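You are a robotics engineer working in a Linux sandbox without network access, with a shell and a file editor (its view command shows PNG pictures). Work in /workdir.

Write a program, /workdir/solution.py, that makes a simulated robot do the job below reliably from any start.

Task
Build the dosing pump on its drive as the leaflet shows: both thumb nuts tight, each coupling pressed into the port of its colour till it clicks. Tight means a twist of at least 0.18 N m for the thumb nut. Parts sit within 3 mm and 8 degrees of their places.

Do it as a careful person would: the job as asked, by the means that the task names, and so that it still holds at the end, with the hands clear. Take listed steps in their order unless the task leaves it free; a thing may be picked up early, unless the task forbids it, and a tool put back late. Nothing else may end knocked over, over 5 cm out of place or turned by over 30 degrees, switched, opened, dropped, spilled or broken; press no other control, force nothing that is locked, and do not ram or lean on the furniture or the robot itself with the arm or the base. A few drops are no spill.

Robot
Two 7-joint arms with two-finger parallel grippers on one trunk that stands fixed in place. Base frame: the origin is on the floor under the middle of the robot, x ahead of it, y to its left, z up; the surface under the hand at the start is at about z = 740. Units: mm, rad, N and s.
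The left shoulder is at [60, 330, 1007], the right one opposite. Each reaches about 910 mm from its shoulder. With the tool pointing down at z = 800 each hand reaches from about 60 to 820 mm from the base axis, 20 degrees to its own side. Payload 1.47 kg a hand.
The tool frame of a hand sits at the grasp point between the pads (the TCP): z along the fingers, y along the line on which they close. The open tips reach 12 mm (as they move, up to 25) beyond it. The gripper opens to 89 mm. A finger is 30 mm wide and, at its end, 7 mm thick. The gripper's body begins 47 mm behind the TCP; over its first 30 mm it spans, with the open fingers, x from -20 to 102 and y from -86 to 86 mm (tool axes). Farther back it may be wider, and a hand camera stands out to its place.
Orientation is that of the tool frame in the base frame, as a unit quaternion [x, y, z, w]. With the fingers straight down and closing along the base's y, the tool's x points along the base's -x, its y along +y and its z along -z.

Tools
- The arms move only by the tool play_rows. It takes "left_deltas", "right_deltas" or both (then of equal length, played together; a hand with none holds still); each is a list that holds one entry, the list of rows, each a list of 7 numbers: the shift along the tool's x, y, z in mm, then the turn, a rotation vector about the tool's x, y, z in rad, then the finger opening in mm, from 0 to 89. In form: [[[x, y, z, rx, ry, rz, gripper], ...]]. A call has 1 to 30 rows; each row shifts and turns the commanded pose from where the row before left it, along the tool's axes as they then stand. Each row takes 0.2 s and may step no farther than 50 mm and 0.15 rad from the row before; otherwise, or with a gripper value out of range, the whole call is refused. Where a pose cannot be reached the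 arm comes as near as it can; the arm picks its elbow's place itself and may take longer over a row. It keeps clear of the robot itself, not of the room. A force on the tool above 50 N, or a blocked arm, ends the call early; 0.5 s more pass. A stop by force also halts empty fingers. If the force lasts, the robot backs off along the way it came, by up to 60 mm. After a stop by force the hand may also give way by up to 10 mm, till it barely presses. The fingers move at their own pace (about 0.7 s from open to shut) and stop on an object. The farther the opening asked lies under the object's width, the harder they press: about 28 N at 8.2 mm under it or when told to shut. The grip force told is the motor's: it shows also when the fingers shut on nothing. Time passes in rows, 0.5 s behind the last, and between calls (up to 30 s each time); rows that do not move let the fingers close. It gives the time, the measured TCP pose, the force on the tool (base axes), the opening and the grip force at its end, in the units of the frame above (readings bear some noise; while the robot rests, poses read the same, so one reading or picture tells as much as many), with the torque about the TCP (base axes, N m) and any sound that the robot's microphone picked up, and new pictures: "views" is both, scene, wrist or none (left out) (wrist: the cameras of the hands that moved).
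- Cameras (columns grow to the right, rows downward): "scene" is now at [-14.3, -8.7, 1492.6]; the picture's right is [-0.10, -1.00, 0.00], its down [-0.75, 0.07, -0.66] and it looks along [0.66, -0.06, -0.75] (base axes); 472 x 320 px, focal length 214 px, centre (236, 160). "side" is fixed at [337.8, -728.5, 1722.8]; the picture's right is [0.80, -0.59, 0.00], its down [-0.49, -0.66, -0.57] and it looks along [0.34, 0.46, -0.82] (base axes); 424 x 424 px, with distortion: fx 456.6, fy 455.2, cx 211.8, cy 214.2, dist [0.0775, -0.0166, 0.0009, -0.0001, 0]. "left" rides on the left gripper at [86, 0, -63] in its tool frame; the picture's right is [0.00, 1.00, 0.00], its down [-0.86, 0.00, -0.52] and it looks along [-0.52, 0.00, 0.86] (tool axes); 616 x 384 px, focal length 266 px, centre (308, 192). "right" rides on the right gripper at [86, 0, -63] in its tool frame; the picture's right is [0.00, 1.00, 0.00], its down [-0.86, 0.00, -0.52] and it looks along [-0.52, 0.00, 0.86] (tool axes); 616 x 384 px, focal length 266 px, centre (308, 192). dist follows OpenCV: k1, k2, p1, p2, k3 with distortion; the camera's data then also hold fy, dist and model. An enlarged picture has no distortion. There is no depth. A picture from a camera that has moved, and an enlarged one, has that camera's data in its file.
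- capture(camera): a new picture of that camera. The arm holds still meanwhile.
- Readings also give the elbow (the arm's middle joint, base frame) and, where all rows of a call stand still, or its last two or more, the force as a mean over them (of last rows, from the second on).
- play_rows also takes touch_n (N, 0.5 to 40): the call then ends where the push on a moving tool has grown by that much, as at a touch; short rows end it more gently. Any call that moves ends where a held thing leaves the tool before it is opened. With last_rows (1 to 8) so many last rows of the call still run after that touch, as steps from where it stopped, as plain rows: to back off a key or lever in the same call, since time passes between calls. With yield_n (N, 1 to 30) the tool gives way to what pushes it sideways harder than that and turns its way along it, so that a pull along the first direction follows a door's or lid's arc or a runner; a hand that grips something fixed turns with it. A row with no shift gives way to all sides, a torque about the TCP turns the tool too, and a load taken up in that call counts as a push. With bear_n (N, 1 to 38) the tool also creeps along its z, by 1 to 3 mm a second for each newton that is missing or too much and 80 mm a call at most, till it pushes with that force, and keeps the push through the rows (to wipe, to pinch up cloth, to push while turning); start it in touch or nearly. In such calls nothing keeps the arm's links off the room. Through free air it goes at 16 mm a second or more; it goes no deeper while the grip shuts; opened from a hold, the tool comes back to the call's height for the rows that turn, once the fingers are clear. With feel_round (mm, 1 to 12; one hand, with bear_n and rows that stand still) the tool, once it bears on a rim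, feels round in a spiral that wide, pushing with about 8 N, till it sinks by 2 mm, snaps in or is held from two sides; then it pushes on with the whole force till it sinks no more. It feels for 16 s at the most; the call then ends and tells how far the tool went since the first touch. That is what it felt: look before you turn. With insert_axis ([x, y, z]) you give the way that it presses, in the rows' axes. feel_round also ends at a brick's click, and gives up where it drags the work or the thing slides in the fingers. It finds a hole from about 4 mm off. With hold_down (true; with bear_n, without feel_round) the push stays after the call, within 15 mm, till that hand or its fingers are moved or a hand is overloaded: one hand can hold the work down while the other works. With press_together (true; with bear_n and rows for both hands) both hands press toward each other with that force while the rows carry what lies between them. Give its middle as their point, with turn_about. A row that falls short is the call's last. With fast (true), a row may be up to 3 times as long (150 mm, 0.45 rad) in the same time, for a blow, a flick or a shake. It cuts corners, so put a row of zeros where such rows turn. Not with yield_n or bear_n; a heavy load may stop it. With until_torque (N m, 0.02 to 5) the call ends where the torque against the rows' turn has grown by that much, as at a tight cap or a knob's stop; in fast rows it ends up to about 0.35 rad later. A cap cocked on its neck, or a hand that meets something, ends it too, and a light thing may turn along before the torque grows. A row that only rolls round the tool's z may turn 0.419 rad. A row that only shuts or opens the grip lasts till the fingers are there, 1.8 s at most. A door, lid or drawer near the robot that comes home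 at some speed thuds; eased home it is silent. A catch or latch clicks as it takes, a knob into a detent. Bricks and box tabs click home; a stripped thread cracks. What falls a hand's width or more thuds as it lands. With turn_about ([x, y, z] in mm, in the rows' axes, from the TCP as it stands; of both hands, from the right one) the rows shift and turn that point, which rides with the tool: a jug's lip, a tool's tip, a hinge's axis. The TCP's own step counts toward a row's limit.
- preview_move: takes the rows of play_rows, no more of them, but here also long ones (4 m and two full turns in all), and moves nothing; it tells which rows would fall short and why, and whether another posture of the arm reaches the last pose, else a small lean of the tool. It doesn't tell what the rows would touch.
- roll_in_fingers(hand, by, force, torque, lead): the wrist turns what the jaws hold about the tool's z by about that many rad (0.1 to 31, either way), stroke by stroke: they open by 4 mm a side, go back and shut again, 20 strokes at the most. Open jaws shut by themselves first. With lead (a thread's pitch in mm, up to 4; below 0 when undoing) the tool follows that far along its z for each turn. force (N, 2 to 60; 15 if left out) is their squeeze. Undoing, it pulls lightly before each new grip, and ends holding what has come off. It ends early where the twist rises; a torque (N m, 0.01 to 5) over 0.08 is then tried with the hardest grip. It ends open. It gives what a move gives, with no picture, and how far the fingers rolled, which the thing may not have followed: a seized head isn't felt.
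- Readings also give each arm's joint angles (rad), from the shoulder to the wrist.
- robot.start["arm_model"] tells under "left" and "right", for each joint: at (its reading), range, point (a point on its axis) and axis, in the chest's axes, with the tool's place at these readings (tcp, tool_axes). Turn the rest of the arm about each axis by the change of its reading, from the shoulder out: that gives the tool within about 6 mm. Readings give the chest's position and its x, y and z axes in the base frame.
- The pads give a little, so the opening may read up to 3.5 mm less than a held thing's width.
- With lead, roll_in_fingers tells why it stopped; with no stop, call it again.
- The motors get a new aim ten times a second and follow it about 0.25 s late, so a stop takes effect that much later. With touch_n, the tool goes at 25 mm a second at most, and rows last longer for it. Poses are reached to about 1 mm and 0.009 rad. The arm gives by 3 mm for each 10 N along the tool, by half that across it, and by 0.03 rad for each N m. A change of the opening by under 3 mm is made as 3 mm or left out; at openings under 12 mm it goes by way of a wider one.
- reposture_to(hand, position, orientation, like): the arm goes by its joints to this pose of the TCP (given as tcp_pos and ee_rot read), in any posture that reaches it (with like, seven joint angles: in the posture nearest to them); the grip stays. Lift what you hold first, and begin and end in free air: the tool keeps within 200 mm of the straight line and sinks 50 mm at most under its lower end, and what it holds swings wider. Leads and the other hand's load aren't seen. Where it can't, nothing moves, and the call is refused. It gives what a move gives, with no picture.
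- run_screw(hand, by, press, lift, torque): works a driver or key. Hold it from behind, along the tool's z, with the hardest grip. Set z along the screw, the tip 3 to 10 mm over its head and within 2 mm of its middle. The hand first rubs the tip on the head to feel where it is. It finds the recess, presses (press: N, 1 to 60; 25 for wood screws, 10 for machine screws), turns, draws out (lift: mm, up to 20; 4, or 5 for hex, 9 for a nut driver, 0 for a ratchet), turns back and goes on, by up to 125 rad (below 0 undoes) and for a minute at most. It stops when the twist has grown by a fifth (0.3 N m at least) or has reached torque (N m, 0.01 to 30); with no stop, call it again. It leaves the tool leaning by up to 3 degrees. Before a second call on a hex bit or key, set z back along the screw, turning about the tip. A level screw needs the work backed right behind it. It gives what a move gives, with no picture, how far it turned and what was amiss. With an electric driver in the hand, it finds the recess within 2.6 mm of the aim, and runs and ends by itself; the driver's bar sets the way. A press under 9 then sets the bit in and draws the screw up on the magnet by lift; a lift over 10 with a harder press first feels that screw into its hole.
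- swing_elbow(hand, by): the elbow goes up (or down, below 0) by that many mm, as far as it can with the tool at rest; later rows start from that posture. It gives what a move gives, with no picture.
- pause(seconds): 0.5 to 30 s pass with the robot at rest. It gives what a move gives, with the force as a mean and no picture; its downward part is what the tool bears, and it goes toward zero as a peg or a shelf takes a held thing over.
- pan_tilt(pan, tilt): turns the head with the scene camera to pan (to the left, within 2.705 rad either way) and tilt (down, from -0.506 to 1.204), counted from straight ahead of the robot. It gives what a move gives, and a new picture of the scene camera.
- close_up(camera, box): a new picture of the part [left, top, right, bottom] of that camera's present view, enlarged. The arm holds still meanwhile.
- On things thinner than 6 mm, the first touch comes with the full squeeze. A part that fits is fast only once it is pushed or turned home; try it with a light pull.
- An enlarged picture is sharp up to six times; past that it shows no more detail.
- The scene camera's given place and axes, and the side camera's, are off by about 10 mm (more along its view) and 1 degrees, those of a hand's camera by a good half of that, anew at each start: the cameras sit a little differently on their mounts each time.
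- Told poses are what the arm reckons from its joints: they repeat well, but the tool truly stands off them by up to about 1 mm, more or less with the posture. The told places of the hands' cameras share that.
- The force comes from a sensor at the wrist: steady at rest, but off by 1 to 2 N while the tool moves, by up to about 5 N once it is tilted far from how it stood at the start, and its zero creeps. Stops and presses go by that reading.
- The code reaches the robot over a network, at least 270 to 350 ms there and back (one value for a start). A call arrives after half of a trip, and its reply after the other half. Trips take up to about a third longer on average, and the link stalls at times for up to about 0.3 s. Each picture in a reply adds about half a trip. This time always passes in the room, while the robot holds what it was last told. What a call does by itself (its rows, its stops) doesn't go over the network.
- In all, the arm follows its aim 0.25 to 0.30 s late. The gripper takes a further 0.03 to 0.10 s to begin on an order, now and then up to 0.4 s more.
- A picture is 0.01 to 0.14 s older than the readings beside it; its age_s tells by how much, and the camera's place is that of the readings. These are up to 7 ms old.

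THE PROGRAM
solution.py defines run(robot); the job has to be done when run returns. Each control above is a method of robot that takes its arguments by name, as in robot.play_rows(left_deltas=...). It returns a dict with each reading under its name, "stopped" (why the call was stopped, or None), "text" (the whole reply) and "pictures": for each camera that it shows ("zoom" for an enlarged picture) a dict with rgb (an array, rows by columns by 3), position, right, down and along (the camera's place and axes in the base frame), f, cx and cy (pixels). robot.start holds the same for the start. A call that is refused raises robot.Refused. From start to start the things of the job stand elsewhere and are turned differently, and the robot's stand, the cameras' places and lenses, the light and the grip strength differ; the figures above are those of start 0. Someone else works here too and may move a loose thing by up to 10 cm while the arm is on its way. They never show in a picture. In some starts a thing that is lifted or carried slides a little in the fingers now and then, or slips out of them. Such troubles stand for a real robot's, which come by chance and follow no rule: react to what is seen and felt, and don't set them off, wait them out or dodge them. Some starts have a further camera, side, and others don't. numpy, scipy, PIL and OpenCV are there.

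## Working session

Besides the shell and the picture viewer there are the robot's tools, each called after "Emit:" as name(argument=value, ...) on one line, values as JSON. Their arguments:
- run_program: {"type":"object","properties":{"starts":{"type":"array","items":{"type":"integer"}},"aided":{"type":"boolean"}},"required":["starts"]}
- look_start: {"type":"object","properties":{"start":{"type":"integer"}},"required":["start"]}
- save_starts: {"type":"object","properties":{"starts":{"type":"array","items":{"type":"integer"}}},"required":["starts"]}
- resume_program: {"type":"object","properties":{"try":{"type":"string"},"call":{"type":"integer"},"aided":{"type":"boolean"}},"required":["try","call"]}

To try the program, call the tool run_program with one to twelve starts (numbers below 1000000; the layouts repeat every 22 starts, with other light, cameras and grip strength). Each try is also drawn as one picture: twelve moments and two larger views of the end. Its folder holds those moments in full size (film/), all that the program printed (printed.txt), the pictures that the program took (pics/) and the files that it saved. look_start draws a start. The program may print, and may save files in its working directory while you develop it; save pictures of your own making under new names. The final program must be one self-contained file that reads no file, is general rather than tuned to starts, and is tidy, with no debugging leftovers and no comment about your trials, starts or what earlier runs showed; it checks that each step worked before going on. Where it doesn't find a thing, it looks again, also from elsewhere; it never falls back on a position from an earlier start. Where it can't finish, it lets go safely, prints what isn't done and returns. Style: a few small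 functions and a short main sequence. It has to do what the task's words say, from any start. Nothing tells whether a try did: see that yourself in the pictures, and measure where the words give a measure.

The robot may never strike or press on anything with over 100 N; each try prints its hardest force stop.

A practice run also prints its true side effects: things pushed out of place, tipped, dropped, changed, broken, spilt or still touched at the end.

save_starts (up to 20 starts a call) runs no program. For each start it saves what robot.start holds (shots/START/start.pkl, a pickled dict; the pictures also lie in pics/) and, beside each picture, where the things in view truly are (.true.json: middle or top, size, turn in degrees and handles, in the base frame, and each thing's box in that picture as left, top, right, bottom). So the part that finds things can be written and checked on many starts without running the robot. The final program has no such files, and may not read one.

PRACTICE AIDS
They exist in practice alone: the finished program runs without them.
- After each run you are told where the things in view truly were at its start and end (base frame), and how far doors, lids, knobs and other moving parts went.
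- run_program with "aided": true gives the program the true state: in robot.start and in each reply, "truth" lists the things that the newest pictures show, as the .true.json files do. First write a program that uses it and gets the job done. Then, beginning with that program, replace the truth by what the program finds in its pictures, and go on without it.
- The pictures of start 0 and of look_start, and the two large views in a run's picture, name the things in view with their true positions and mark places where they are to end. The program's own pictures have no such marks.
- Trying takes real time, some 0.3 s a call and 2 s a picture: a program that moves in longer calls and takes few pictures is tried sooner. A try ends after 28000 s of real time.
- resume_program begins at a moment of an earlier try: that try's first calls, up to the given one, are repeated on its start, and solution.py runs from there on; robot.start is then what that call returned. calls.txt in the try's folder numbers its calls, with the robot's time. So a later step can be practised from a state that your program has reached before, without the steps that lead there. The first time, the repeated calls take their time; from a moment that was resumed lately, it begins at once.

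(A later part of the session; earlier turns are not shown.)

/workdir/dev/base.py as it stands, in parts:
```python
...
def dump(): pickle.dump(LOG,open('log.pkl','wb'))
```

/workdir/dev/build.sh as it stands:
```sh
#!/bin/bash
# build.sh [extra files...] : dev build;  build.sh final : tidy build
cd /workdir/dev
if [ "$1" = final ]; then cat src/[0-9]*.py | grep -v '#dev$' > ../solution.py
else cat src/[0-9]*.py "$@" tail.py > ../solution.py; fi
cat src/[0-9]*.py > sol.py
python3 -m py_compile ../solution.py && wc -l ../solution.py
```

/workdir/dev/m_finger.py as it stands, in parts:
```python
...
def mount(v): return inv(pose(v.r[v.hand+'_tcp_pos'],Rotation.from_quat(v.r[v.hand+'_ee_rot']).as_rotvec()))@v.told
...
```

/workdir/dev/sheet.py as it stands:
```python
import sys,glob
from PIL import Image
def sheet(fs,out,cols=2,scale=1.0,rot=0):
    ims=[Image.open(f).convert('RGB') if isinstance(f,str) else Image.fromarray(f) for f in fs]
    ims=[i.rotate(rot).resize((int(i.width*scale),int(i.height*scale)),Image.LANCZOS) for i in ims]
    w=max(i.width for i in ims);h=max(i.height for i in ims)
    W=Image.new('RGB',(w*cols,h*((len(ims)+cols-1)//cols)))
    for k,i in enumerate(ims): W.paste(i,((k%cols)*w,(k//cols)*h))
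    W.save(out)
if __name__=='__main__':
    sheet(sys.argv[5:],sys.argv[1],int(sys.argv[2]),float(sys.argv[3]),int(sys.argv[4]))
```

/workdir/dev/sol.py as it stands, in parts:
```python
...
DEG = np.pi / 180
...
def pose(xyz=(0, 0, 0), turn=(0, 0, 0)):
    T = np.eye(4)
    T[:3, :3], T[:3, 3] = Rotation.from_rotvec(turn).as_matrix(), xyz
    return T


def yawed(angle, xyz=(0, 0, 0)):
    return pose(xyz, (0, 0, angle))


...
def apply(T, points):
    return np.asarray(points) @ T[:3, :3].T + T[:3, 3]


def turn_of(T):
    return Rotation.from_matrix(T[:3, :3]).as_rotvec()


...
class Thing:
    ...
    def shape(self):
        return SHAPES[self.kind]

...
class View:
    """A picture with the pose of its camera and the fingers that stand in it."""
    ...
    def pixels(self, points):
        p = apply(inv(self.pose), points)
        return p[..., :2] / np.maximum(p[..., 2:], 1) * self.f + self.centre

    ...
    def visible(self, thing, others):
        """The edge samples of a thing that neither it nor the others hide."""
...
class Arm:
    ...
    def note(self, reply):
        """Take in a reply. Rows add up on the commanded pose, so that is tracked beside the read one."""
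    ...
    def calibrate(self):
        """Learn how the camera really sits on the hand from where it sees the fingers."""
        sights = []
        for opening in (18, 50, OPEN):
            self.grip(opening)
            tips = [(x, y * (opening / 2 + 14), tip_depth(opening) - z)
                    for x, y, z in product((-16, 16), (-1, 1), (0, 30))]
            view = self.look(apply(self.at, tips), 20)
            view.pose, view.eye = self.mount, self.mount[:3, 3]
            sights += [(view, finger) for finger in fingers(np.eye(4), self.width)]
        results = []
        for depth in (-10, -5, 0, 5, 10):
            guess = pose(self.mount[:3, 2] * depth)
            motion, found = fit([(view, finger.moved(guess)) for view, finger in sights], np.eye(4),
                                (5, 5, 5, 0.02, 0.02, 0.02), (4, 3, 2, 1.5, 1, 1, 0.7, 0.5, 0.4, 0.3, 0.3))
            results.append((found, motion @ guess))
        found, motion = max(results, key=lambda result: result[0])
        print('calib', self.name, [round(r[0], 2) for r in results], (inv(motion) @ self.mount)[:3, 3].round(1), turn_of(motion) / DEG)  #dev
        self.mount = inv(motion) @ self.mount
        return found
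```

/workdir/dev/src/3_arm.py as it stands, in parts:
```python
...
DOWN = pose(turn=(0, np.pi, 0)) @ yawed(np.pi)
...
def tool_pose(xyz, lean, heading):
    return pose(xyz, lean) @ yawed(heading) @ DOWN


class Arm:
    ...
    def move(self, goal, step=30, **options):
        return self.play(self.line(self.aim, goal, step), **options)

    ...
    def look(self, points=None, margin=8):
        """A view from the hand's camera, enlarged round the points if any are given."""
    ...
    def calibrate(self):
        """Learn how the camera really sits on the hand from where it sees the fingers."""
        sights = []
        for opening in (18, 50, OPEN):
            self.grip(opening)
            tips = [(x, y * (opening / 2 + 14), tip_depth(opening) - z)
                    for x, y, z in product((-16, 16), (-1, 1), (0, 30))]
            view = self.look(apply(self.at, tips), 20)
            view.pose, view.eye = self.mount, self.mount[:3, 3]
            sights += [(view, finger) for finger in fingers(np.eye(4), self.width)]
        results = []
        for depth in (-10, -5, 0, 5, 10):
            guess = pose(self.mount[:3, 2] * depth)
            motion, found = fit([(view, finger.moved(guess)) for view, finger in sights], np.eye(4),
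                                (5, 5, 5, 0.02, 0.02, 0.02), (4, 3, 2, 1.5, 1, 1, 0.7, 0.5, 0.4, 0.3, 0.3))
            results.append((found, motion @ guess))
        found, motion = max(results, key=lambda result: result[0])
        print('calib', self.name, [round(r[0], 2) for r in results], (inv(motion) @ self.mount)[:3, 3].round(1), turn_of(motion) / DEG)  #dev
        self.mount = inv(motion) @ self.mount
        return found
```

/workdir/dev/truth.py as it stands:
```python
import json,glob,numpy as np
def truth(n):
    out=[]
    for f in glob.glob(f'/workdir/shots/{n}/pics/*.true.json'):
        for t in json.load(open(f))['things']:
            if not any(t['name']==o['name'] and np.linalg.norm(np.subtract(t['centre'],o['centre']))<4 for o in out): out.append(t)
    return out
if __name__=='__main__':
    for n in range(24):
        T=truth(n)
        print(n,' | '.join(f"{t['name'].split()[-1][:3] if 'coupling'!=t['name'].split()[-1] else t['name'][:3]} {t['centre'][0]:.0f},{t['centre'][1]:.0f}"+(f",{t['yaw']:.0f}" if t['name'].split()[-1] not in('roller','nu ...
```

```bash
cd /workdir; cat > dev/off.py <<'EOF'
import sys,pickle,glob,cv2,numpy as np
sys.path.insert(0,'/workdir/dev')
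from sheet import sheet
from truth import truth
np.set_printoptions(precision=2,suppress=True,linewidth=170)
def unpack(r):
    if isinstance(r,str): return r
    r=dict(r)
    if 'pictures' in r: r['pictures']={k:{**p,'rgb':cv2.imdecode(p['rgb'],1)} for k,p in r['pictures'].items()}
    return r
def load(run): return pickle.load(open(f'/workdir/runs/{run}/log.pkl','rb'))
class End(BaseException): pass
class Replay:
    """Feeds the recorded replies back, in order of each call's name."""
    class Refused(Exception): pass
    def __init__(s,run,upto=10**9):
        s.log=load(run); s.start=unpack(s.log[0][2]); s.i=0; s.upto=upto
    def __getattr__(s,name):
        def call(**kw):
            s.i+=1
            if s.i>=len(s.log) or s.i>s.upto: raise End('end of log')
            n,k,r=s.log[s.i]
            if n!=name: raise End(f'call {s.i}: {name} but log has {n}')
            if isinstance(r,str): raise s.Refused(r)
            s.last=unpack(r); return s.last
        return call
def overlay(view,things,s=2,others=(),gamma=1,col=(0,255,0)):
    from sol import apply
    im=cv2.resize((255*(view.rgb/255.)**gamma).astype(np.uint8),None,fx=s,fy=s,interpolation=cv2.INTER_CUBIC)
    for t in things:
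        i=view.visible(t,[o for o in list(things)+list(others) if o is not t])
        for u in view.pixels(apply(t.pose,t.shape.points[i])):
            x,y=np.round((u+.5)*s-.5).astype(int); im[y:y+1+(s>1),x:x+1+(s>1)]=col
    return im
EOF
cat > /tmp/t.py <<'EOF'
import sys; sys.path.insert(0,'dev')
from off import *
ims=[]
for run in ('011_start0','011_start1'):
    L=load(run)
    ims+=[unpack(r)['pictures']['zoom']['rgb'] for n,k,r in L if n=='close_up']
sheet(ims,'/tmp/a.png',3,.8)
EOF
python3 /tmp/t.py
```

```text
(no output)
```

View /tmp/a.png

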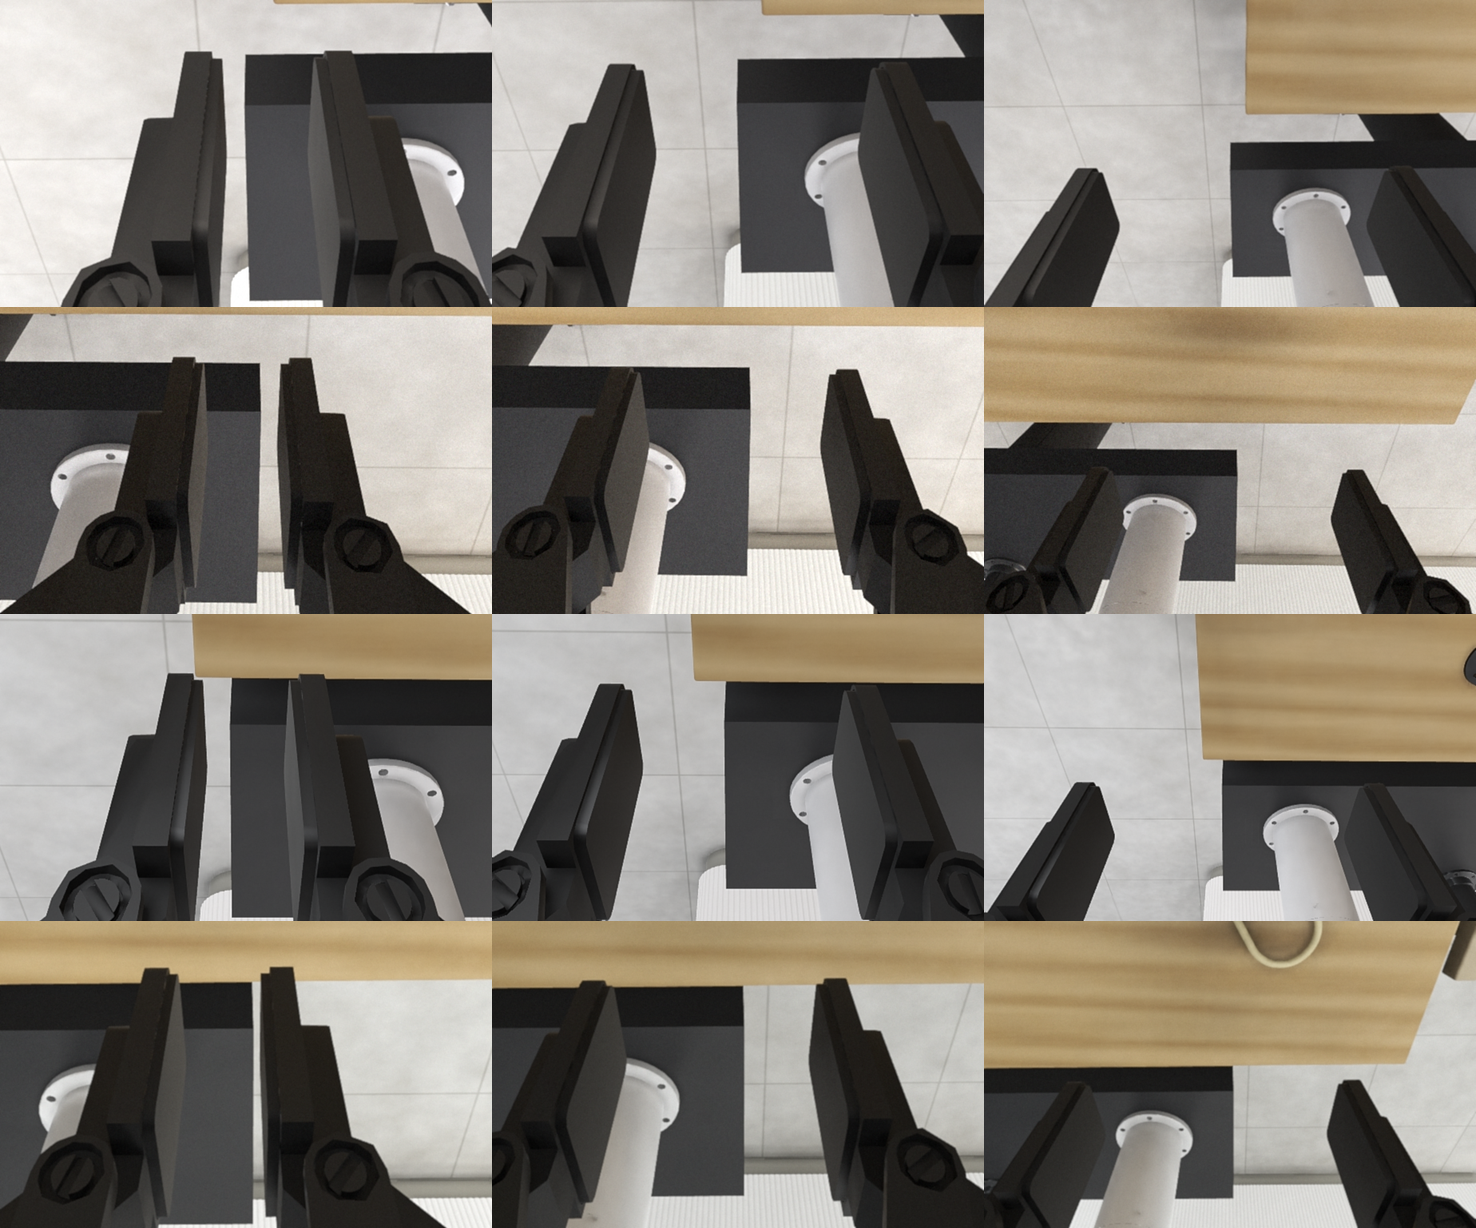

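```bash
cd /workdir; cat > /tmp/t.py <<'EOF'
import sys; sys.path.insert(0,'dev')
from off import *
ims=[]
for run in ('011_start0',):
    L=load(run)
    ims+=[list(unpack(r)['pictures'].values())[0]['rgb'] for n,k,r in L if n=='capture']
L=load('011_start2'); ims+=[list(unpack(r)['pictures'].values())[0]['rgb'] for n,k,r in L if n=='capture'][6:7]
sheet(ims,'/tmp/a.png',3,.9)
EOF
python3 /tmp/t.py
```

```text
(no output)
```

View /tmp/a.png

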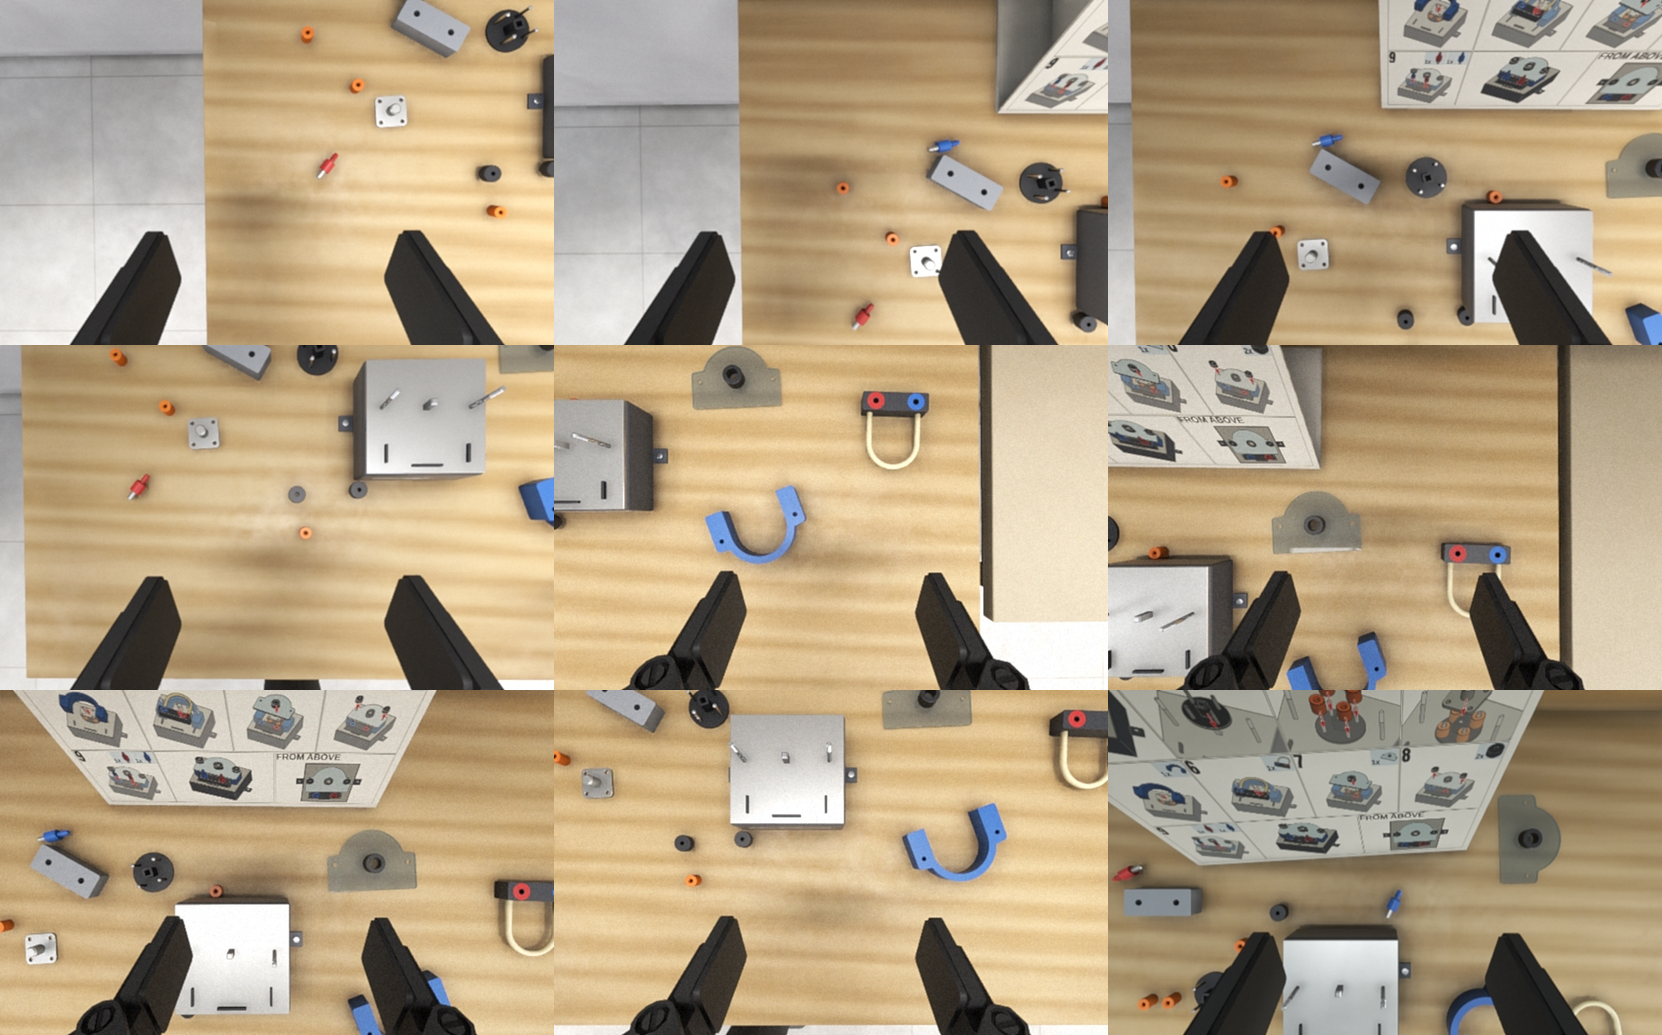

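```bash
cd /workdir/dev; cat > x_survey.py <<'EOF'


def run(robot):
    arms=[Arm(robot,n) for n in ('left','right')]
    def above(arm,x,y,z):
        cam=pose((x,y,z))@yawed(-np.pi/2)@DOWN
        return cam@inv(arm.mount)
    arms[1].move(tool_pose((330,-540,1020),(0,0,0),0),45)
    for arm,spots in zip(arms,([(560,240),(790,260),(770,0),(540,0)],[(560,-470),(790,-490),(770,-240),(540,-240)])):
        for i,(x,y) in enumerate(spots):
            T=above(arm,x,y,1120)
            arm.move(T,45)
            if i==0: arm.calibrate()
            arm.look()
        if arm is arms[0]: arm.move(tool_pose((330,arm.side*540,1020),(0,0,0),0),45)
EOF
sed -i 's/view = self.look(apply(self.at, tips), 20)/view = self.look(apply(self.at, tips), 30)/; /print(.calib/d' src/3_arm.py; ./build.sh x_survey.py
```

```text
486 ../solution.py
```

Emit:
run_program(starts=[3,4,5,6,7,8,9,10,12,14,15,21])

```text
start 3: the program ran to its end; ended at 52 s after 30 calls; force stops 0; side effects: none; picture: runs/012_start3/film.png
truly, at the start (base frame, mm): pump rotor middle [434.0, -37.0, 753.0], turned -92.0 degrees; pump roller middle [512.0, -49.0, 748.0], turned -16.0 degrees; pump roller middle [751.0, 125.0, 748.0], turned 81.0 degrees; pump roller middle [695.0, 372.0, 748.0], turned 152.0 degrees; pump roller middle [783.0, 178.0, 748.0], turned 10.0 degrees; rotor plate middle [576.0, 432.0, 750.0], turned 6.0 degrees; pump housing middle [680.0, -223.0, 753.0], turned 170.0 degrees; tube cassette middle [851.0, -302.0, 752.0], turned 167.0 degrees; pump cover middle [607.0, -435.0, 750.0], turned 36.0 degrees; thumb nut middle [699.0, 307.0, 749.0], turned 111.0 degrees; thumb nut middle [584.0, 180.0, 749.0], turned 13.0 degrees; inlet coupling middle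 [686.0, 89.0, 748.0], turned 56.0 degrees; outlet coupling middle [818.0, 352.0, 748.0], turned 11.0 degrees
truly, at the end (base frame, mm): pump rotor middle [434.0, -37.0, 753.0], turned -92.0 degrees; pump roller middle [512.0, -49.0, 748.0], turned -16.0 degrees; pump roller middle [751.0, 125.0, 748.0], turned 81.0 degrees; pump roller middle [695.0, 372.0, 748.0], turned 152.0 degrees; pump roller middle [783.0, 178.0, 748.0], turned 10.0 degrees; rotor plate middle [576.0, 432.0, 750.0], turned 6.0 degrees; pump housing middle [680.0, -223.0, 753.0], turned 170.0 degrees; tube cassette middle [851.0, -302.0, 752.0], turned 167.0 degrees; pump cover middle [607.0, -435.0, 750.0], turned 36.0 degrees; thumb nut middle [699.0, 307.0, 749.0], turned 111.0 degrees; thumb nut middle [584.0, 180.0, 749.0], turned 13.0 degrees; inlet coupling middle [686.0, 89.0, 748.0], turned 56.0 degrees; outlet coupling middle [818.0, 352.0, 748.0], turned 11.0 degrees
calls 31 cpu 2

start 4: the program ran to its end; ended at 53 s after 30 calls; force stops 0; side effects: none; picture: runs/012_start4/film.png
truly, at the start (base frame, mm): pump rotor middle [477.0, -14.0, 753.0], turned 27.0 degrees; pump roller middle [819.0, 377.0, 748.0], turned 33.0 degrees; pump roller middle [496.0, 160.0, 748.0], turned -128.0 degrees; pump roller middle [748.0, 352.0, 748.0], turned -127.0 degrees; pump roller middle [773.0, 89.0, 748.0], turned -51.0 degrees; rotor plate middle [805.0, -8.0, 750.0], turned 112.0 degrees; pump housing middle [600.0, -150.0, 753.0], turned -14.0 degrees; tube cassette middle [613.0, -411.0, 752.0], turned -134.0 degrees; pump cover middle [756.0, -214.0, 750.0], turned -85.0 degrees; thumb nut middle [698.0, 327.0, 749.0], turned -168.0 degrees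; thumb nut middle [676.0, 242.0, 749.0], turned 10.0 degrees; inlet coupling middle [763.0, 131.0, 748.0], turned -106.0 degrees; outlet coupling middle [626.0, 348.0, 748.0], turned -65.0 degrees
truly, at the end (base frame, mm): pump rotor middle [477.0, -14.0, 753.0], turned 27.0 degrees; pump roller middle [819.0, 377.0, 748.0], turned 33.0 degrees; pump roller middle [496.0, 160.0, 748.0], turned -128.0 degrees; pump roller middle [748.0, 352.0, 748.0], turned -127.0 degrees; pump roller middle [773.0, 89.0, 748.0], turned -51.0 degrees; rotor plate middle [805.0, -8.0, 750.0], turned 112.0 degrees; pump housing middle [600.0, -150.0, 753.0], turned -14.0 degrees; tube cassette middle [613.0, -411.0, 752.0], turned -134.0 degrees; pump cover middle [756.0, -214.0, 750.0], turned -85.0 degrees; thumb nut middle [698.0, 327.0, 749.0], turned -168.0 degrees; thumb nut middle [676.0, 242.0, 749.0], turned 10.0 degrees; inlet coupling middle [763.0, 131.0, 748.0], turned -106.0 degrees; outlet coupling middle [626.0, 348.0, 748.0], turned -65.0 degrees
calls 31 cpu 2

start 5: the program ran to its end; ended at 53 s after 30 calls; force stops 0; side effects: none; picture: runs/012_start5/film.png
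truly, at the start (base frame, mm): pump rotor middle [464.0, 85.0, 753.0], turned 56.0 degrees; pump roller middle [638.0, 154.0, 748.0], turned -104.0 degrees; pump roller middle [576.0, 234.0, 748.0], turned 73.0 degrees; pump roller middle [760.0, 266.0, 748.0], turned 154.0 degrees; pump roller middle [595.0, 152.0, 748.0], turned 158.0 degrees; rotor plate middle [715.0, -128.0, 750.0], turned -146.0 degrees; pump housing middle [533.0, -319.0, 753.0], turned 51.0 degrees; tube cassette middle [742.0, -500.0, 752.0], turned -68.0 degrees; pump cover middle [718.0, -270.0, 750.0], turned -92.0 degrees; thumb nut middle [649.0, 229.0, 749.0], turned 76.0 degrees; thumb nut middle [555.0, 134.0, 749.0], turned 93.0 degrees; inlet coupling middle [731.0, -54.0, 748.0], turned 92.0 degrees; outlet coupling middle [780.0, 135.0, 748.0], turned -59.0 degrees; coupling holder middle [720.0, 170.0, 751.0], turned -90.0 degrees
truly, at the end (base frame, mm): pump rotor middle [464.0, 85.0, 753.0], turned 56.0 degrees; pump roller middle [638.0, 154.0, 748.0], turned -104.0 degrees; pump roller middle [576.0, 234.0, 748.0], turned 73.0 degrees; pump roller middle [760.0, 266.0, 748.0], turned 154.0 degrees; pump roller middle [595.0, 152.0, 748.0], turned 158.0 degrees; rotor plate middle [715.0, -128.0, 750.0], turned -146.0 degrees; pump housing middle [533.0, -319.0, 753.0], turned 51.0 degrees; tube cassette middle [742.0, -500.0, 752.0], turned -68.0 degrees; pump cover middle [718.0, -270.0, 750.0], turned -92.0 degrees; thumb nut middle [649.0, 229.0, 749.0], turned 76.0 degrees; thumb nut middle [555.0, 134.0, 749.0], turned 93.0 degrees; inlet coupling middle [731.0, -54.0, 748.0], turned 92.0 degrees; outlet coupling middle [780.0, 135.0, 748.0], turned -59.0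 degrees
calls 31 cpu 2

start 6: the program ran to its end; ended at 53 s after 30 calls; force stops 0; side effects: none; picture: runs/012_start6/film.png
truly, at the start (base frame, mm): pump rotor middle [688.0, 428.0, 753.0], turned -163.0 degrees; pump roller middle [697.0, 154.0, 748.0], turned -123.0 degrees; pump roller middle [557.0, 168.0, 748.0], turned 76.0 degrees; pump roller middle [562.0, 419.0, 748.0], turned 138.0 degrees; pump roller middle [728.0, 48.0, 748.0], turned 13.0 degrees; rotor plate middle [500.0, 72.0, 750.0], turned -11.0 degrees; pump housing middle [480.0, -184.0, 753.0], turned -78.0 degrees; tube cassette middle [580.0, -435.0, 752.0], turned -115.0 degrees; pump cover middle [678.0, -168.0, 750.0], turned 32.0 degrees; thumb nut middle [650.0, 189.0, 749.0], turned -160.0 degrees; thumb nut middle [823.0, 259.0, 749.0], turned -116.0 degrees; inlet coupling middle [492.0, 201.0, 748.0], turned 77.0 degrees; outlet coupling middle [580.0, 276.0, 748.0], turned 166.0 degrees
truly, at the end (base frame, mm): pump rotor middle [688.0, 428.0, 753.0], turned -163.0 degrees; pump roller middle [697.0, 154.0, 748.0], turned -123.0 degrees; pump roller middle [557.0, 168.0, 748.0], turned 76.0 degrees; pump roller middle [562.0, 419.0, 748.0], turned 138.0 degrees; pump roller middle [728.0, 48.0, 748.0], turned 13.0 degrees; rotor plate middle [500.0, 72.0, 750.0], turned -11.0 degrees; pump housing middle [480.0, -184.0, 753.0], turned -78.0 degrees; tube cassette middle [580.0, -435.0, 752.0], turned -115.0 degrees; pump cover middle [678.0, -168.0, 750.0], turned 32.0 degrees; thumb nut middle [650.0, 189.0, 749.0], turned -160.0 degrees; thumb nut middle [823.0, 259.0, 749.0], turned -116.0 degrees; inlet coupling middle [492.0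, 201.0, 748.0], turned 77.0 degrees; outlet coupling middle [580.0, 276.0, 748.0], turned 166.0 degrees
calls 31 cpu 2

start 7: the program ran to its end; ended at 55 s after 30 calls; force stops 0; side effects: none; picture: runs/012_start7/film.png
truly, at the start (base frame, mm): pump rotor middle [433.0, 263.0, 753.0], turned 60.0 degrees; pump roller middle [471.0, -89.0, 748.0], turned -9.0 degrees; pump roller middle [565.0, 378.0, 748.0], turned 81.0 degrees; pump roller middle [749.0, -17.0, 748.0], turned -78.0 degrees; pump roller middle [657.0, 253.0, 748.0], turned -40.0 degrees; rotor plate middle [545.0, 46.0, 750.0], turned 88.0 degrees; pump housing middle [434.0, -206.0, 753.0], turned -160.0 degrees; tube cassette middle [436.0, -467.0, 752.0], turned 100.0 degrees; pump cover middle [788.0, -372.0, 750.0], turned -97.0 degrees; thumb nut middle [422.0, 104.0, 749.0], turned -130.0 degrees; thumb nut middle [770.0, 308.0, 749.0], turned -38.0 degrees; inlet coupling middle [507.0, 343.0, 748.0], turned -13.0 degrees; outlet coupling middle [796.0, 205.0, 748.0], turned -3.0 degrees
truly, at the end (base frame, mm): pump rotor middle [433.0, 263.0, 753.0], turned 60.0 degrees; pump roller middle [471.0, -89.0, 748.0], turned -9.0 degrees; pump roller middle [565.0, 378.0, 748.0], turned 81.0 degrees; pump roller middle [749.0, -17.0, 748.0], turned -78.0 degrees; pump roller middle [657.0, 253.0, 748.0], turned -40.0 degrees; rotor plate middle [545.0, 46.0, 750.0], turned 88.0 degrees; pump housing middle [434.0, -206.0, 753.0], turned -160.0 degrees; tube cassette middle [436.0, -467.0, 752.0], turned 100.0 degrees; pump cover middle [788.0, -372.0, 750.0], turned -97.0 degrees; thumb nut middle [422.0, 104.0, 749.0], turned -130.0 degrees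; thumb nut middle [770.0, 308.0, 749.0], turned -38.0 degrees; inlet coupling middle [507.0, 343.0, 748.0], turned -13.0 degrees; outlet coupling middle [796.0, 205.0, 748.0], turned -3.0 degrees
calls 31 cpu 2

start 8: the program ran to its end; ended at 50 s after 30 calls; force stops 0; side effects: none; picture: runs/012_start8/film.png
truly, at the start (base frame, mm): pump rotor middle [661.0, -54.0, 753.0], turned 6.0 degrees; pump roller middle [449.0, -190.0, 748.0], turned 138.0 degrees; pump roller middle [564.0, -77.0, 748.0], turned 3.0 degrees; pump roller middle [750.0, -144.0, 748.0], turned -49.0 degrees; rotor plate middle [611.0, 318.0, 750.0], turned -162.0 degrees; pump housing middle [496.0, -345.0, 753.0], turned -10.0 degrees; tube cassette middle [726.0, -622.0, 752.0], turned 158.0 degrees; pump cover middle [666.0, -442.0, 750.0], turned -77.0 degrees; thumb nut middle [646.0, 188.0, 749.0], turned -128.0 degrees; thumb nut middle [555.0, -9.0, 749.0], turned 136.0 degrees; inlet coupling middle [495.0, 194.0, 748.0], turned -104.0 degrees; outlet coupling middle [555.0, 201.0, 748.0], turned 48.0 degrees
truly, at the end (base frame, mm): pump rotor middle [661.0, -54.0, 753.0], turned 6.0 degrees; pump roller middle [449.0, -190.0, 748.0], turned 138.0 degrees; pump roller middle [564.0, -77.0, 748.0], turned 3.0 degrees; pump roller middle [695.0, -240.0, 748.0], turned 6.0 degrees; pump roller middle [750.0, -144.0, 748.0], turned -49.0 degrees; rotor plate middle [611.0, 318.0, 750.0], turned -162.0 degrees; pump housing middle [496.0, -345.0, 753.0], turned -10.0 degrees; tube cassette middle [726.0, -622.0, 752.0], turned 158.0 degrees; pump cover middle [666.0, -442.0, 750.0], turned -77.0 degrees; thumb nut middle [646.0, 188.0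, 749.0], turned -128.0 degrees; thumb nut middle [555.0, -9.0, 749.0], turned 136.0 degrees; inlet coupling middle [495.0, 194.0, 748.0], turned -104.0 degrees; outlet coupling middle [555.0, 201.0, 748.0], turned 48.0 degrees; leaflet middle [900.0, -281.0, 873.0], turned -93.0 degrees
calls 31 cpu 2

start 9: the program ran to its end; ended at 51 s after 30 calls; force stops 0; side effects: none; picture: runs/012_start9/film.png
truly, at the start (base frame, mm): pump rotor middle [704.0, 54.0, 753.0], turned 146.0 degrees; pump roller middle [600.0, -89.0, 748.0], turned 111.0 degrees; pump roller middle [761.0, 328.0, 748.0], turned 147.0 degrees; pump roller middle [517.0, 126.0, 748.0], turned -179.0 degrees; pump roller middle [520.0, -11.0, 748.0], turned 108.0 degrees; rotor plate middle [684.0, 207.0, 750.0], turned 37.0 degrees; pump housing middle [603.0, -301.0, 753.0], turned -179.0 degrees; tube cassette middle [604.0, -449.0, 752.0], turned 126.0 degrees; pump cover middle [761.0, -342.0, 750.0], turned -99.0 degrees; thumb nut middle [522.0, -63.0, 749.0], turned -46.0 degrees; thumb nut middle [815.0, -38.0, 749.0], turned -26.0 degrees; inlet coupling middle [572.0, 133.0, 748.0], turned -170.0 degrees; outlet coupling middle [632.0, 7.0, 748.0], turned 128.0 degrees
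truly, at the end (base frame, mm): pump rotor middle [704.0, 54.0, 753.0], turned 146.0 degrees; pump roller middle [600.0, -89.0, 748.0], turned 111.0 degrees; pump roller middle [761.0, 328.0, 748.0], turned 147.0 degrees; pump roller middle [517.0, 126.0, 748.0], turned -179.0 degrees; pump roller middle [520.0, -11.0, 748.0], turned 108.0 degrees; rotor plate middle [684.0, 207.0, 750.0], turned 37.0 degrees; pump housing middle [603.0, -301.0, 753.0], turned -179.0 degrees; tube cassette middle [604.0, -449.0, 752.0], turned 126.0 degrees; pump cover middle [761.0, -342.0, 750.0], turned -99.0 degrees; thumb nut middle [522.0, -63.0, 749.0], turned -46.0 degrees; thumb nut middle [815.0, -38.0, 749.0], turned -26.0 degrees; inlet coupling middle [572.0, 133.0, 748.0], turned -170.0 degrees; outlet coupling middle [632.0, 7.0, 748.0], turned 128.0 degrees
calls 31 cpu 2

start 10: the program ran to its end; ended at 54 s after 30 calls; force stops 0; side effects: none; picture: runs/012_start10/film.png
truly, at the start (base frame, mm): pump rotor middle [769.0, 301.0, 753.0], turned -67.0 degrees; pump roller middle [563.0, 102.0, 748.0], turned 53.0 degrees; pump roller middle [446.0, -20.0, 748.0], turned 156.0 degrees; pump roller middle [477.0, 83.0, 748.0], turned -85.0 degrees; pump roller middle [510.0, -117.0, 748.0], turned -160.0 degrees; rotor plate middle [578.0, 392.0, 750.0], turned -17.0 degrees; pump housing middle [397.0, -221.0, 753.0], turned -5.0 degrees; tube cassette middle [609.0, -526.0, 752.0], turned -7.0 degrees; pump cover middle [682.0, -348.0, 750.0], turned -87.0 degrees; thumb nut middle [645.0, 192.0, 749.0], turned -80.0 degrees; thumb nut middle [585.0, 205.0, 749.0], turned -151.0 degrees; inlet coupling middle [736.0, -86.0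, 748.0], turned -5.0 degrees; outlet coupling middle [676.0, 338.0, 748.0], turned 113.0 degrees
truly, at the end (base frame, mm): pump rotor middle [769.0, 301.0, 753.0], turned -67.0 degrees; pump roller middle [563.0, 102.0, 748.0], turned 53.0 degrees; pump roller middle [446.0, -20.0, 748.0], turned 156.0 degrees; pump roller middle [477.0, 83.0, 748.0], turned -85.0 degrees; pump roller middle [510.0, -117.0, 748.0], turned -160.0 degrees; rotor plate middle [578.0, 392.0, 750.0], turned -17.0 degrees; pump housing middle [397.0, -221.0, 753.0], turned -5.0 degrees; tube cassette middle [609.0, -526.0, 752.0], turned -7.0 degrees; pump cover middle [682.0, -348.0, 750.0], turned -87.0 degrees; thumb nut middle [645.0, 192.0, 749.0], turned -80.0 degrees; thumb nut middle [585.0, 205.0, 749.0], turned -151.0 degrees; inlet coupling middle [736.0, -86.0, 748.0], turned -5.0 degrees; outlet coupling middle [676.0, 338.0, 748.0], turned 113.0 degrees
calls 31 cpu 2

start 12: the program ran to its end; ended at 53 s after 30 calls; force stops 0; side effects: none; picture: runs/012_start12/film.png
truly, at the start (base frame, mm): pump rotor middle [389.0, 97.0, 753.0], turned -24.0 degrees; pump roller middle [437.0, -169.0, 748.0], turned 54.0 degrees; pump roller middle [619.0, -27.0, 748.0], turned 91.0 degrees; pump roller middle [702.0, -137.0, 748.0], turned -168.0 degrees; pump roller middle [448.0, -212.0, 748.0], turned 162.0 degrees; rotor plate middle [717.0, -191.0, 750.0], turned -84.0 degrees; pump housing middle [444.0, -390.0, 753.0], turned 49.0 degrees; tube cassette middle [651.0, -643.0, 752.0], turned -135.0 degrees; pump cover middle [721.0, -429.0, 750.0], turned -85.0 degrees; thumb nut middle [725.0, 194.0, 749.0], turned 34.0 degrees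; thumb nut middle [751.0, -86.0, 749.0], turned 43.0 degrees; inlet coupling middle [690.0, 265.0, 748.0], turned 148.0 degrees; outlet coupling middle [618.0, 124.0, 748.0], turned 147.0 degrees; coupling holder middle [720.0, 70.0, 751.0], turned -90.0 degrees
truly, at the end (base frame, mm): pump rotor middle [389.0, 97.0, 753.0], turned -24.0 degrees; pump roller middle [437.0, -169.0, 748.0], turned 54.0 degrees; pump roller middle [619.0, -27.0, 748.0], turned 91.0 degrees; pump roller middle [702.0, -137.0, 748.0], turned -168.0 degrees; pump roller middle [448.0, -212.0, 748.0], turned 162.0 degrees; rotor plate middle [717.0, -191.0, 750.0], turned -84.0 degrees; pump housing middle [444.0, -390.0, 753.0], turned 49.0 degrees; tube cassette middle [651.0, -643.0, 752.0], turned -135.0 degrees; pump cover middle [721.0, -429.0, 750.0], turned -85.0 degrees; thumb nut middle [725.0, 194.0, 749.0], turned 34.0 degrees; thumb nut middle [751.0, -86.0, 749.0], turned 43.0 degrees; inlet coupling middle [690.0, 265.0, 748.0], turned 148.0 degrees; outlet coupling middle [618.0, 124.0, 748.0], turned 147.0 degrees; leaflet middle [892.0, -184.0, 873.0], turned -90.0 degrees
calls 31 cpu 2

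start 14: the program ran to its end; ended at 52 s after 30 calls; force stops 0; side effects: none; picture: runs/012_start14/film.png
truly, at the start (base frame, mm): pump rotor middle [827.0, 289.0, 753.0], turned -117.0 degrees; pump roller middle [462.0, -65.0, 748.0], turned -101.0 degrees; pump roller middle [699.0, 55.0, 748.0], turned 102.0 degrees; pump roller middle [741.0, -151.0, 748.0], turned -148.0 degrees; pump roller middle [643.0, 93.0, 748.0], turned -46.0 degrees; rotor plate middle [636.0, 200.0, 750.0], turned -38.0 degrees; pump housing middle [395.0, -184.0, 753.0], turned 18.0 degrees; tube cassette middle [523.0, -561.0, 752.0], turned 125.0 degrees; pump cover middle [676.0, -372.0, 750.0], turned 133.0 degrees; thumb nut middle [624.0, 48.0, 749.0], turned 29.0 degrees; thumb nut middle [542.0, 37.0, 749.0], turned 67.0 degrees; inlet coupling middle [745.0, 112.0, 748.0], turned -110.0 degrees; outlet coupling middle [534.0, 124.0, 748.0], turned -89.0 degrees; coupling holder middle [714.0, 155.0, 751.0], turned -94.0 degrees
truly, at the end (base frame, mm): pump rotor middle [827.0, 289.0, 753.0], turned -117.0 degrees; pump roller middle [462.0, -65.0, 748.0], turned -101.0 degrees; pump roller middle [699.0, 55.0, 748.0], turned 102.0 degrees; pump roller middle [741.0, -151.0, 748.0], turned -148.0 degrees; pump roller middle [643.0, 93.0, 748.0], turned -46.0 degrees; rotor plate middle [636.0, 200.0, 750.0], turned -38.0 degrees; pump housing middle [395.0, -184.0, 753.0], turned 18.0 degrees; tube cassette middle [523.0, -561.0, 752.0], turned 125.0 degrees; pump cover middle [676.0, -372.0, 750.0], turned 133.0 degrees; thumb nut middle [624.0, 48.0, 749.0], turned 29.0 degrees; thumb nut middle [542.0, 37.0, 749.0], turned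 67.0 degrees; inlet coupling middle [745.0, 112.0, 748.0], turned -110.0 degrees; outlet coupling middle [534.0, 124.0, 748.0], turned -89.0 degrees
calls 31 cpu 2

start 15: the program ran to its end; ended at 54 s after 30 calls; force stops 0; side effects: none; picture: runs/012_start15/film.png
truly, at the start (base frame, mm): pump rotor middle [438.0, 160.0, 753.0], turned 32.0 degrees; pump roller middle [769.0, -91.0, 748.0], turned -82.0 degrees; pump roller middle [671.0, 265.0, 748.0], turned 49.0 degrees; pump roller middle [862.0, 178.0, 748.0], turned 45.0 degrees; pump roller middle [677.0, 150.0, 748.0], turned -160.0 degrees; rotor plate middle [644.0, 88.0, 750.0], turned -72.0 degrees; pump housing middle [542.0, -256.0, 753.0], turned 142.0 degrees; tube cassette middle [747.0, -558.0, 752.0], turned -80.0 degrees; pump cover middle [726.0, -365.0, 750.0], turned -85.0 degrees; thumb nut middle [584.0, 85.0, 749.0], turned -107.0 degrees; thumb nut middle [582.0, 150.0, 749.0], turned -12.0 degrees; inlet coupling middle [734.0, 64.0, 748.0], turned -142.0 degrees; outlet coupling middle [724.0, 235.0, 748.0], turned 108.0 degrees
truly, at the end (base frame, mm): pump rotor middle [438.0, 160.0, 753.0], turned 32.0 degrees; pump roller middle [769.0, -91.0, 748.0], turned -82.0 degrees; pump roller middle [671.0, 265.0, 748.0], turned 49.0 degrees; pump roller middle [862.0, 178.0, 748.0], turned 45.0 degrees; pump roller middle [677.0, 150.0, 748.0], turned -160.0 degrees; rotor plate middle [644.0, 88.0, 750.0], turned -72.0 degrees; pump housing middle [542.0, -256.0, 753.0], turned 142.0 degrees; tube cassette middle [747.0, -558.0, 752.0], turned -80.0 degrees; pump cover middle [726.0, -365.0, 750.0], turned -85.0 degrees; thumb nut middle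 [584.0, 85.0, 749.0], turned -107.0 degrees; thumb nut middle [582.0, 150.0, 749.0], turned -12.0 degrees; inlet coupling middle [734.0, 64.0, 748.0], turned -142.0 degrees; outlet coupling middle [724.0, 235.0, 748.0], turned 108.0 degrees
calls 31 cpu 2

start 21: the program ran to its end; ended at 54 s after 30 calls; force stops 0; side effects: none; picture: runs/012_start21/film.png
truly, at the start (base frame, mm): pump rotor middle [689.0, -331.0, 753.0], turned -159.0 degrees; pump roller middle [602.0, 221.0, 748.0], turned -109.0 degrees; pump roller middle [421.0, -46.0, 748.0], turned 35.0 degrees; pump roller middle [715.0, -211.0, 748.0], turned 90.0 degrees; pump roller middle [482.0, 167.0, 748.0], turned -119.0 degrees; rotor plate middle [511.0, -63.0, 750.0], turned -120.0 degrees; pump housing middle [443.0, -362.0, 753.0], turned 109.0 degrees; tube cassette middle [456.0, -609.0, 752.0], turned 82.0 degrees; pump cover middle [691.0, -531.0, 750.0], turned 29.0 degrees; thumb nut middle [789.0, 133.0, 749.0], turned 55.0 degrees; thumb nut middle [553.0, 40.0, 749.0], turned 161.0 degrees; inlet coupling middle [832.0, 70.0, 748.0], turned 52.0 degrees; outlet coupling middle [684.0, 220.0, 748.0], turned -135.0 degrees; coupling holder middle [791.0, 32.0, 751.0], turned -92.0 degrees
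truly, at the end (base frame, mm): pump rotor middle [689.0, -331.0, 753.0], turned -159.0 degrees; pump roller middle [602.0, 221.0, 748.0], turned -109.0 degrees; pump roller middle [421.0, -46.0, 748.0], turned 35.0 degrees; pump roller middle [715.0, -211.0, 748.0], turned 90.0 degrees; pump roller middle [482.0, 167.0, 748.0], turned -119.0 degrees; rotor plate middle [511.0, -63.0, 750.0], turned -120.0 degrees; pump housing middle [443.0, -362.0, 753.0], turned 109.0 degrees; tube cassette middle [456.0, -609.0, 752.0], turned 82.0 degrees; pump cover middle [691.0, -531.0, 750.0], turned 29.0 degrees; thumb nut middle [789.0, 133.0, 749.0], turned 55.0 degrees; thumb nut middle [553.0, 40.0, 749.0], turned 161.0 degrees; inlet coupling middle [832.0, 70.0, 748.0], turned 52.0 degrees; outlet coupling middle [684.0, 220.0, 748.0], turned -135.0 degrees; leaflet middle [901.0, -301.0, 873.0], turned -90.0 degrees
calls 31 cpu 2
```

```bash
cd /workdir; cat > dev/t_calib.py <<'EOF'
import sys; sys.path.insert(0,'dev')
from off import *
import sol,time
from sol import *
RUNS=[r.split('/')[-1] for r in sorted(glob.glob('runs/012_*'))]
def survey(run,verbose=False):
    R=Replay(run); arms=[Arm(R,n) for n in ('left','right')]; views=[]
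    def above(arm,x,y,z): return pose((x,y,z))@yawed(-np.pi/2)@DOWN@inv(arm.mount)
    arms[1].move(tool_pose((330,-540,1020),(0,0,0),0),45)
    for arm,spots in zip(arms,([(560,240),(790,260),(770,0),(540,0)],[(560,-470),(790,-490),(770,-240),(540,-240)])):
        for i,(x,y) in enumerate(spots):
            R.play_rows(); arm.note(R.last)
            if i==0:
                f=arm.calibrate()
                if verbose: print(run,arm.name,'%.2f'%f,arm.told_mount[:3,3],arm.mount[:3,3],turn_of(inv(arm.told_mount)@arm.mount)/DEG)
            views.append(arm.look())
        if arm is arms[0]: R.play_rows()
    return arms,views
if __name__=='__main__':
    out={}
    for run in RUNS:
        t=time.time(); arms,views=survey(run,True)
        for v in views: v.smoothed={}
        out[run]=views
    pickle.dump(out,open('dev/surveys.pkl','wb'))
EOF
python3 - <<'EOF'
import re
s=open('/workdir/dev/src/3_arm.py').read()
s=s.replace("        found, motion = max(results, key=lambda result: result[0])\n","        found, motion = max(results, key=lambda result: result[0])\n        print('calib', np.array([r[0] for r in results]), end=' ')  #dev\n")
s=s.replace("(4, 3, 2, 1.5, 1, 1, 0.7, 0.5, 0.4, 0.3, 0.3)","(6, 6, 5, 4, 3, 2, 1.5, 1, 0.7, 0.5, 0.4, 0.3)")
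open('/workdir/dev/src/3_arm.py','w').write(s)
EOF
dev/build.sh x_survey.py; python3 dev/t_calib.py
```

```text
487 ../solution.py
calib [0.07 0.49 0.49 0.5  0.31] 012_start10 left 0.50 [ 87.07   1.33 -63.47] [ 88.69   0.87 -66.21] [ 0.6   0.32 -0.41]
calib [0.47 0.46 0.23 0.17 0.04] 012_start10 right 0.47 [ 87.6  -1.  -63.9] [ 83.16  -0.3  -55.88] [ 0.18 -0.01 -0.43]
calib [0.06 0.09 0.09 0.06 0.06] 012_start12 left 0.09 [ 87.     1.47 -63.7 ] [ 84.04   7.74 -59.58] [ 0.85 -4.04  1.46]
calib [0.07 0.06 0.09 0.08 0.07] 012_start12 right 0.09 [ 87.6  -0.9 -64.1] [ 88.19  11.44 -59.22] [-3.09 -6.59  3.6 ]
calib [0.34 0.31 0.09 0.07 0.04] 012_start14 left 0.34 [ 87.5   1.2 -63.2] [ 76.78   2.24 -58.79] [-0.28  0.17  0.35]
calib [0.16 0.36 0.36 0.35 0.17] 012_start14 right 0.36 [ 87.4   -0.77 -63.8 ] [ 86.3   -1.19 -65.38] [-0.41 -0.12  0.01]
calib [0.38 0.42 0.19 0.16 0.11] 012_start15 left 0.42 [ 86.7    1.03 -63.9 ] [ 86.94   0.83 -54.9 ] [ 0.61 -0.34  0.33]
calib [0.11 0.18 0.35 0.36 0.17] 012_start15 right 0.36 [ 87.57  -0.55 -63.88] [ 84.44  -0.29 -67.66] [-0.1   0.03 -0.47]
calib [0.08 0.08 0.14 0.2  0.1 ] 012_start21 left 0.20 [ 87.    1.5 -63.5] [ 89.27   1.8  -65.67] [ 0.89 -0.99  0.69]
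calib [0.09 0.11 0.09 0.09 0.07] 012_start21 right 0.11 [ 87.3   -1.03 -63.9 ] [ 80.86  -6.56 -62.48] [ 2.3   2.92 -3.09]
calib [0.43 0.43 0.11 0.06 0.07] 012_start3 left 0.43 [ 87.2    1.27 -63.9 ] [ 81.48  -0.56 -55.74] [-0.31  0.04 -0.41]
calib [0.08 0.07 0.06 0.06 0.09] 012_start3 right 0.09 [ 87.5  -0.9 -63.9] [ 90.25  -9.95 -72.75] [ 0.83  2.75 -5.95]
calib [0.08 0.06 0.06 0.06 0.05] 012_start4 left 0.08 [ 87.1   1.4 -63.7] [ 84.14   2.74 -59.41] [ 2.42 -1.62  0.87]
calib [0.12 0.4  0.4  0.4  0.1 ] 012_start4 right 0.40 [ 87.28  -0.85 -63.87] [ 86.51  -2.38 -64.1 ] [-0.43  0.26 -0.28]
calib [0.45 0.45 0.23 0.19 0.12] 012_start5 left 0.45 [ 87.07   1.5  -63.57] [ 84.54   0.49 -55.25] [0.19 0.64 0.59]
calib [0.11 0.35 0.35 0.27 0.09] 012_start5 right 0.35 [ 87.7   -0.83 -64.4 ] [ 85.94   1.58 -63.52] [-0.11 -0.59  0.11]
calib [0.09 0.08 0.05 0.06 0.05] 012_start6 left 0.09 [ 86.8    1.57 -63.7 ] [ 77.1   12.52 -57.27] [-0.97 -6.14  3.36]
calib [0.25 0.36 0.36 0.35 0.17] 012_start6 right 0.36 [ 87.7  -0.9 -63.9] [ 86.8   -0.1  -64.12] [-0.29 -0.31  0.23]
calib [0.09 0.07 0.08 0.07 0.08] 012_start7 left 0.09 [ 86.8   1.4 -63.4] [ 79.74  -1.8  -58.37] [ 0.87  1.94 -2.03]
calib [0.1  0.25 0.12 0.08 0.05] 012_start7 right 0.25 [ 87.6   -0.72 -63.5 ] [ 83.77  -1.82 -59.47] [ 0.19 -0.6   0.45]
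calib [0.55 0.23 0.18 0.05 0.05] 012_start8 left 0.55 [ 87.    1.5 -63.6] [ 80.53  -0.05 -48.81] [ 0.17  0.71 -0.31]
calib [0.08 0.07 0.07 0.07 0.08] 012_start8 right 0.08 [ 87.7   -0.72 -63.8 ] [ 90.04  -8.4  -70.08] [ 0.33  2.96 -4.37]
calib [0.08 0.08 0.07 0.06 0.05] 012_start9 left 0.08 [ 87.    1.6 -63.8] [ 80.07  -9.48 -56.02] [-1.23  6.25 -3.49]
calib [0.06 0.06 0.05 0.07 0.06] 012_start9 right 0.07 [ 87.5   -0.72 -63.7 ] [ 90.92 -10.28 -65.95] [-0.85  3.21 -5.52]
```

```bash
cd /workdir; cat > /tmp/t.py <<'EOF'
import sys; sys.path.insert(0,'dev')
from off import *
from sol import *
ims=[]
for run in ('012_start12','012_start9'):
    L=load(run); R=Replay(run); arms={n:Arm(R,n) for n in ('left','right')}
    for j,(n,k,r) in enumerate(L):
        if n=='close_up':
            a=arms[k['camera']]; w=L[j-1][2][k['camera']+'_width']
            v=View(unpack(r)['pictures']['zoom'],a.mount,np.eye(4),w)
            ims.append(overlay(v,v.fingers,1,gamma=.6))
sheet(ims,'/tmp/a.png',3,.8)
EOF
python3 /tmp/t.py
```

```text
(no output)
```

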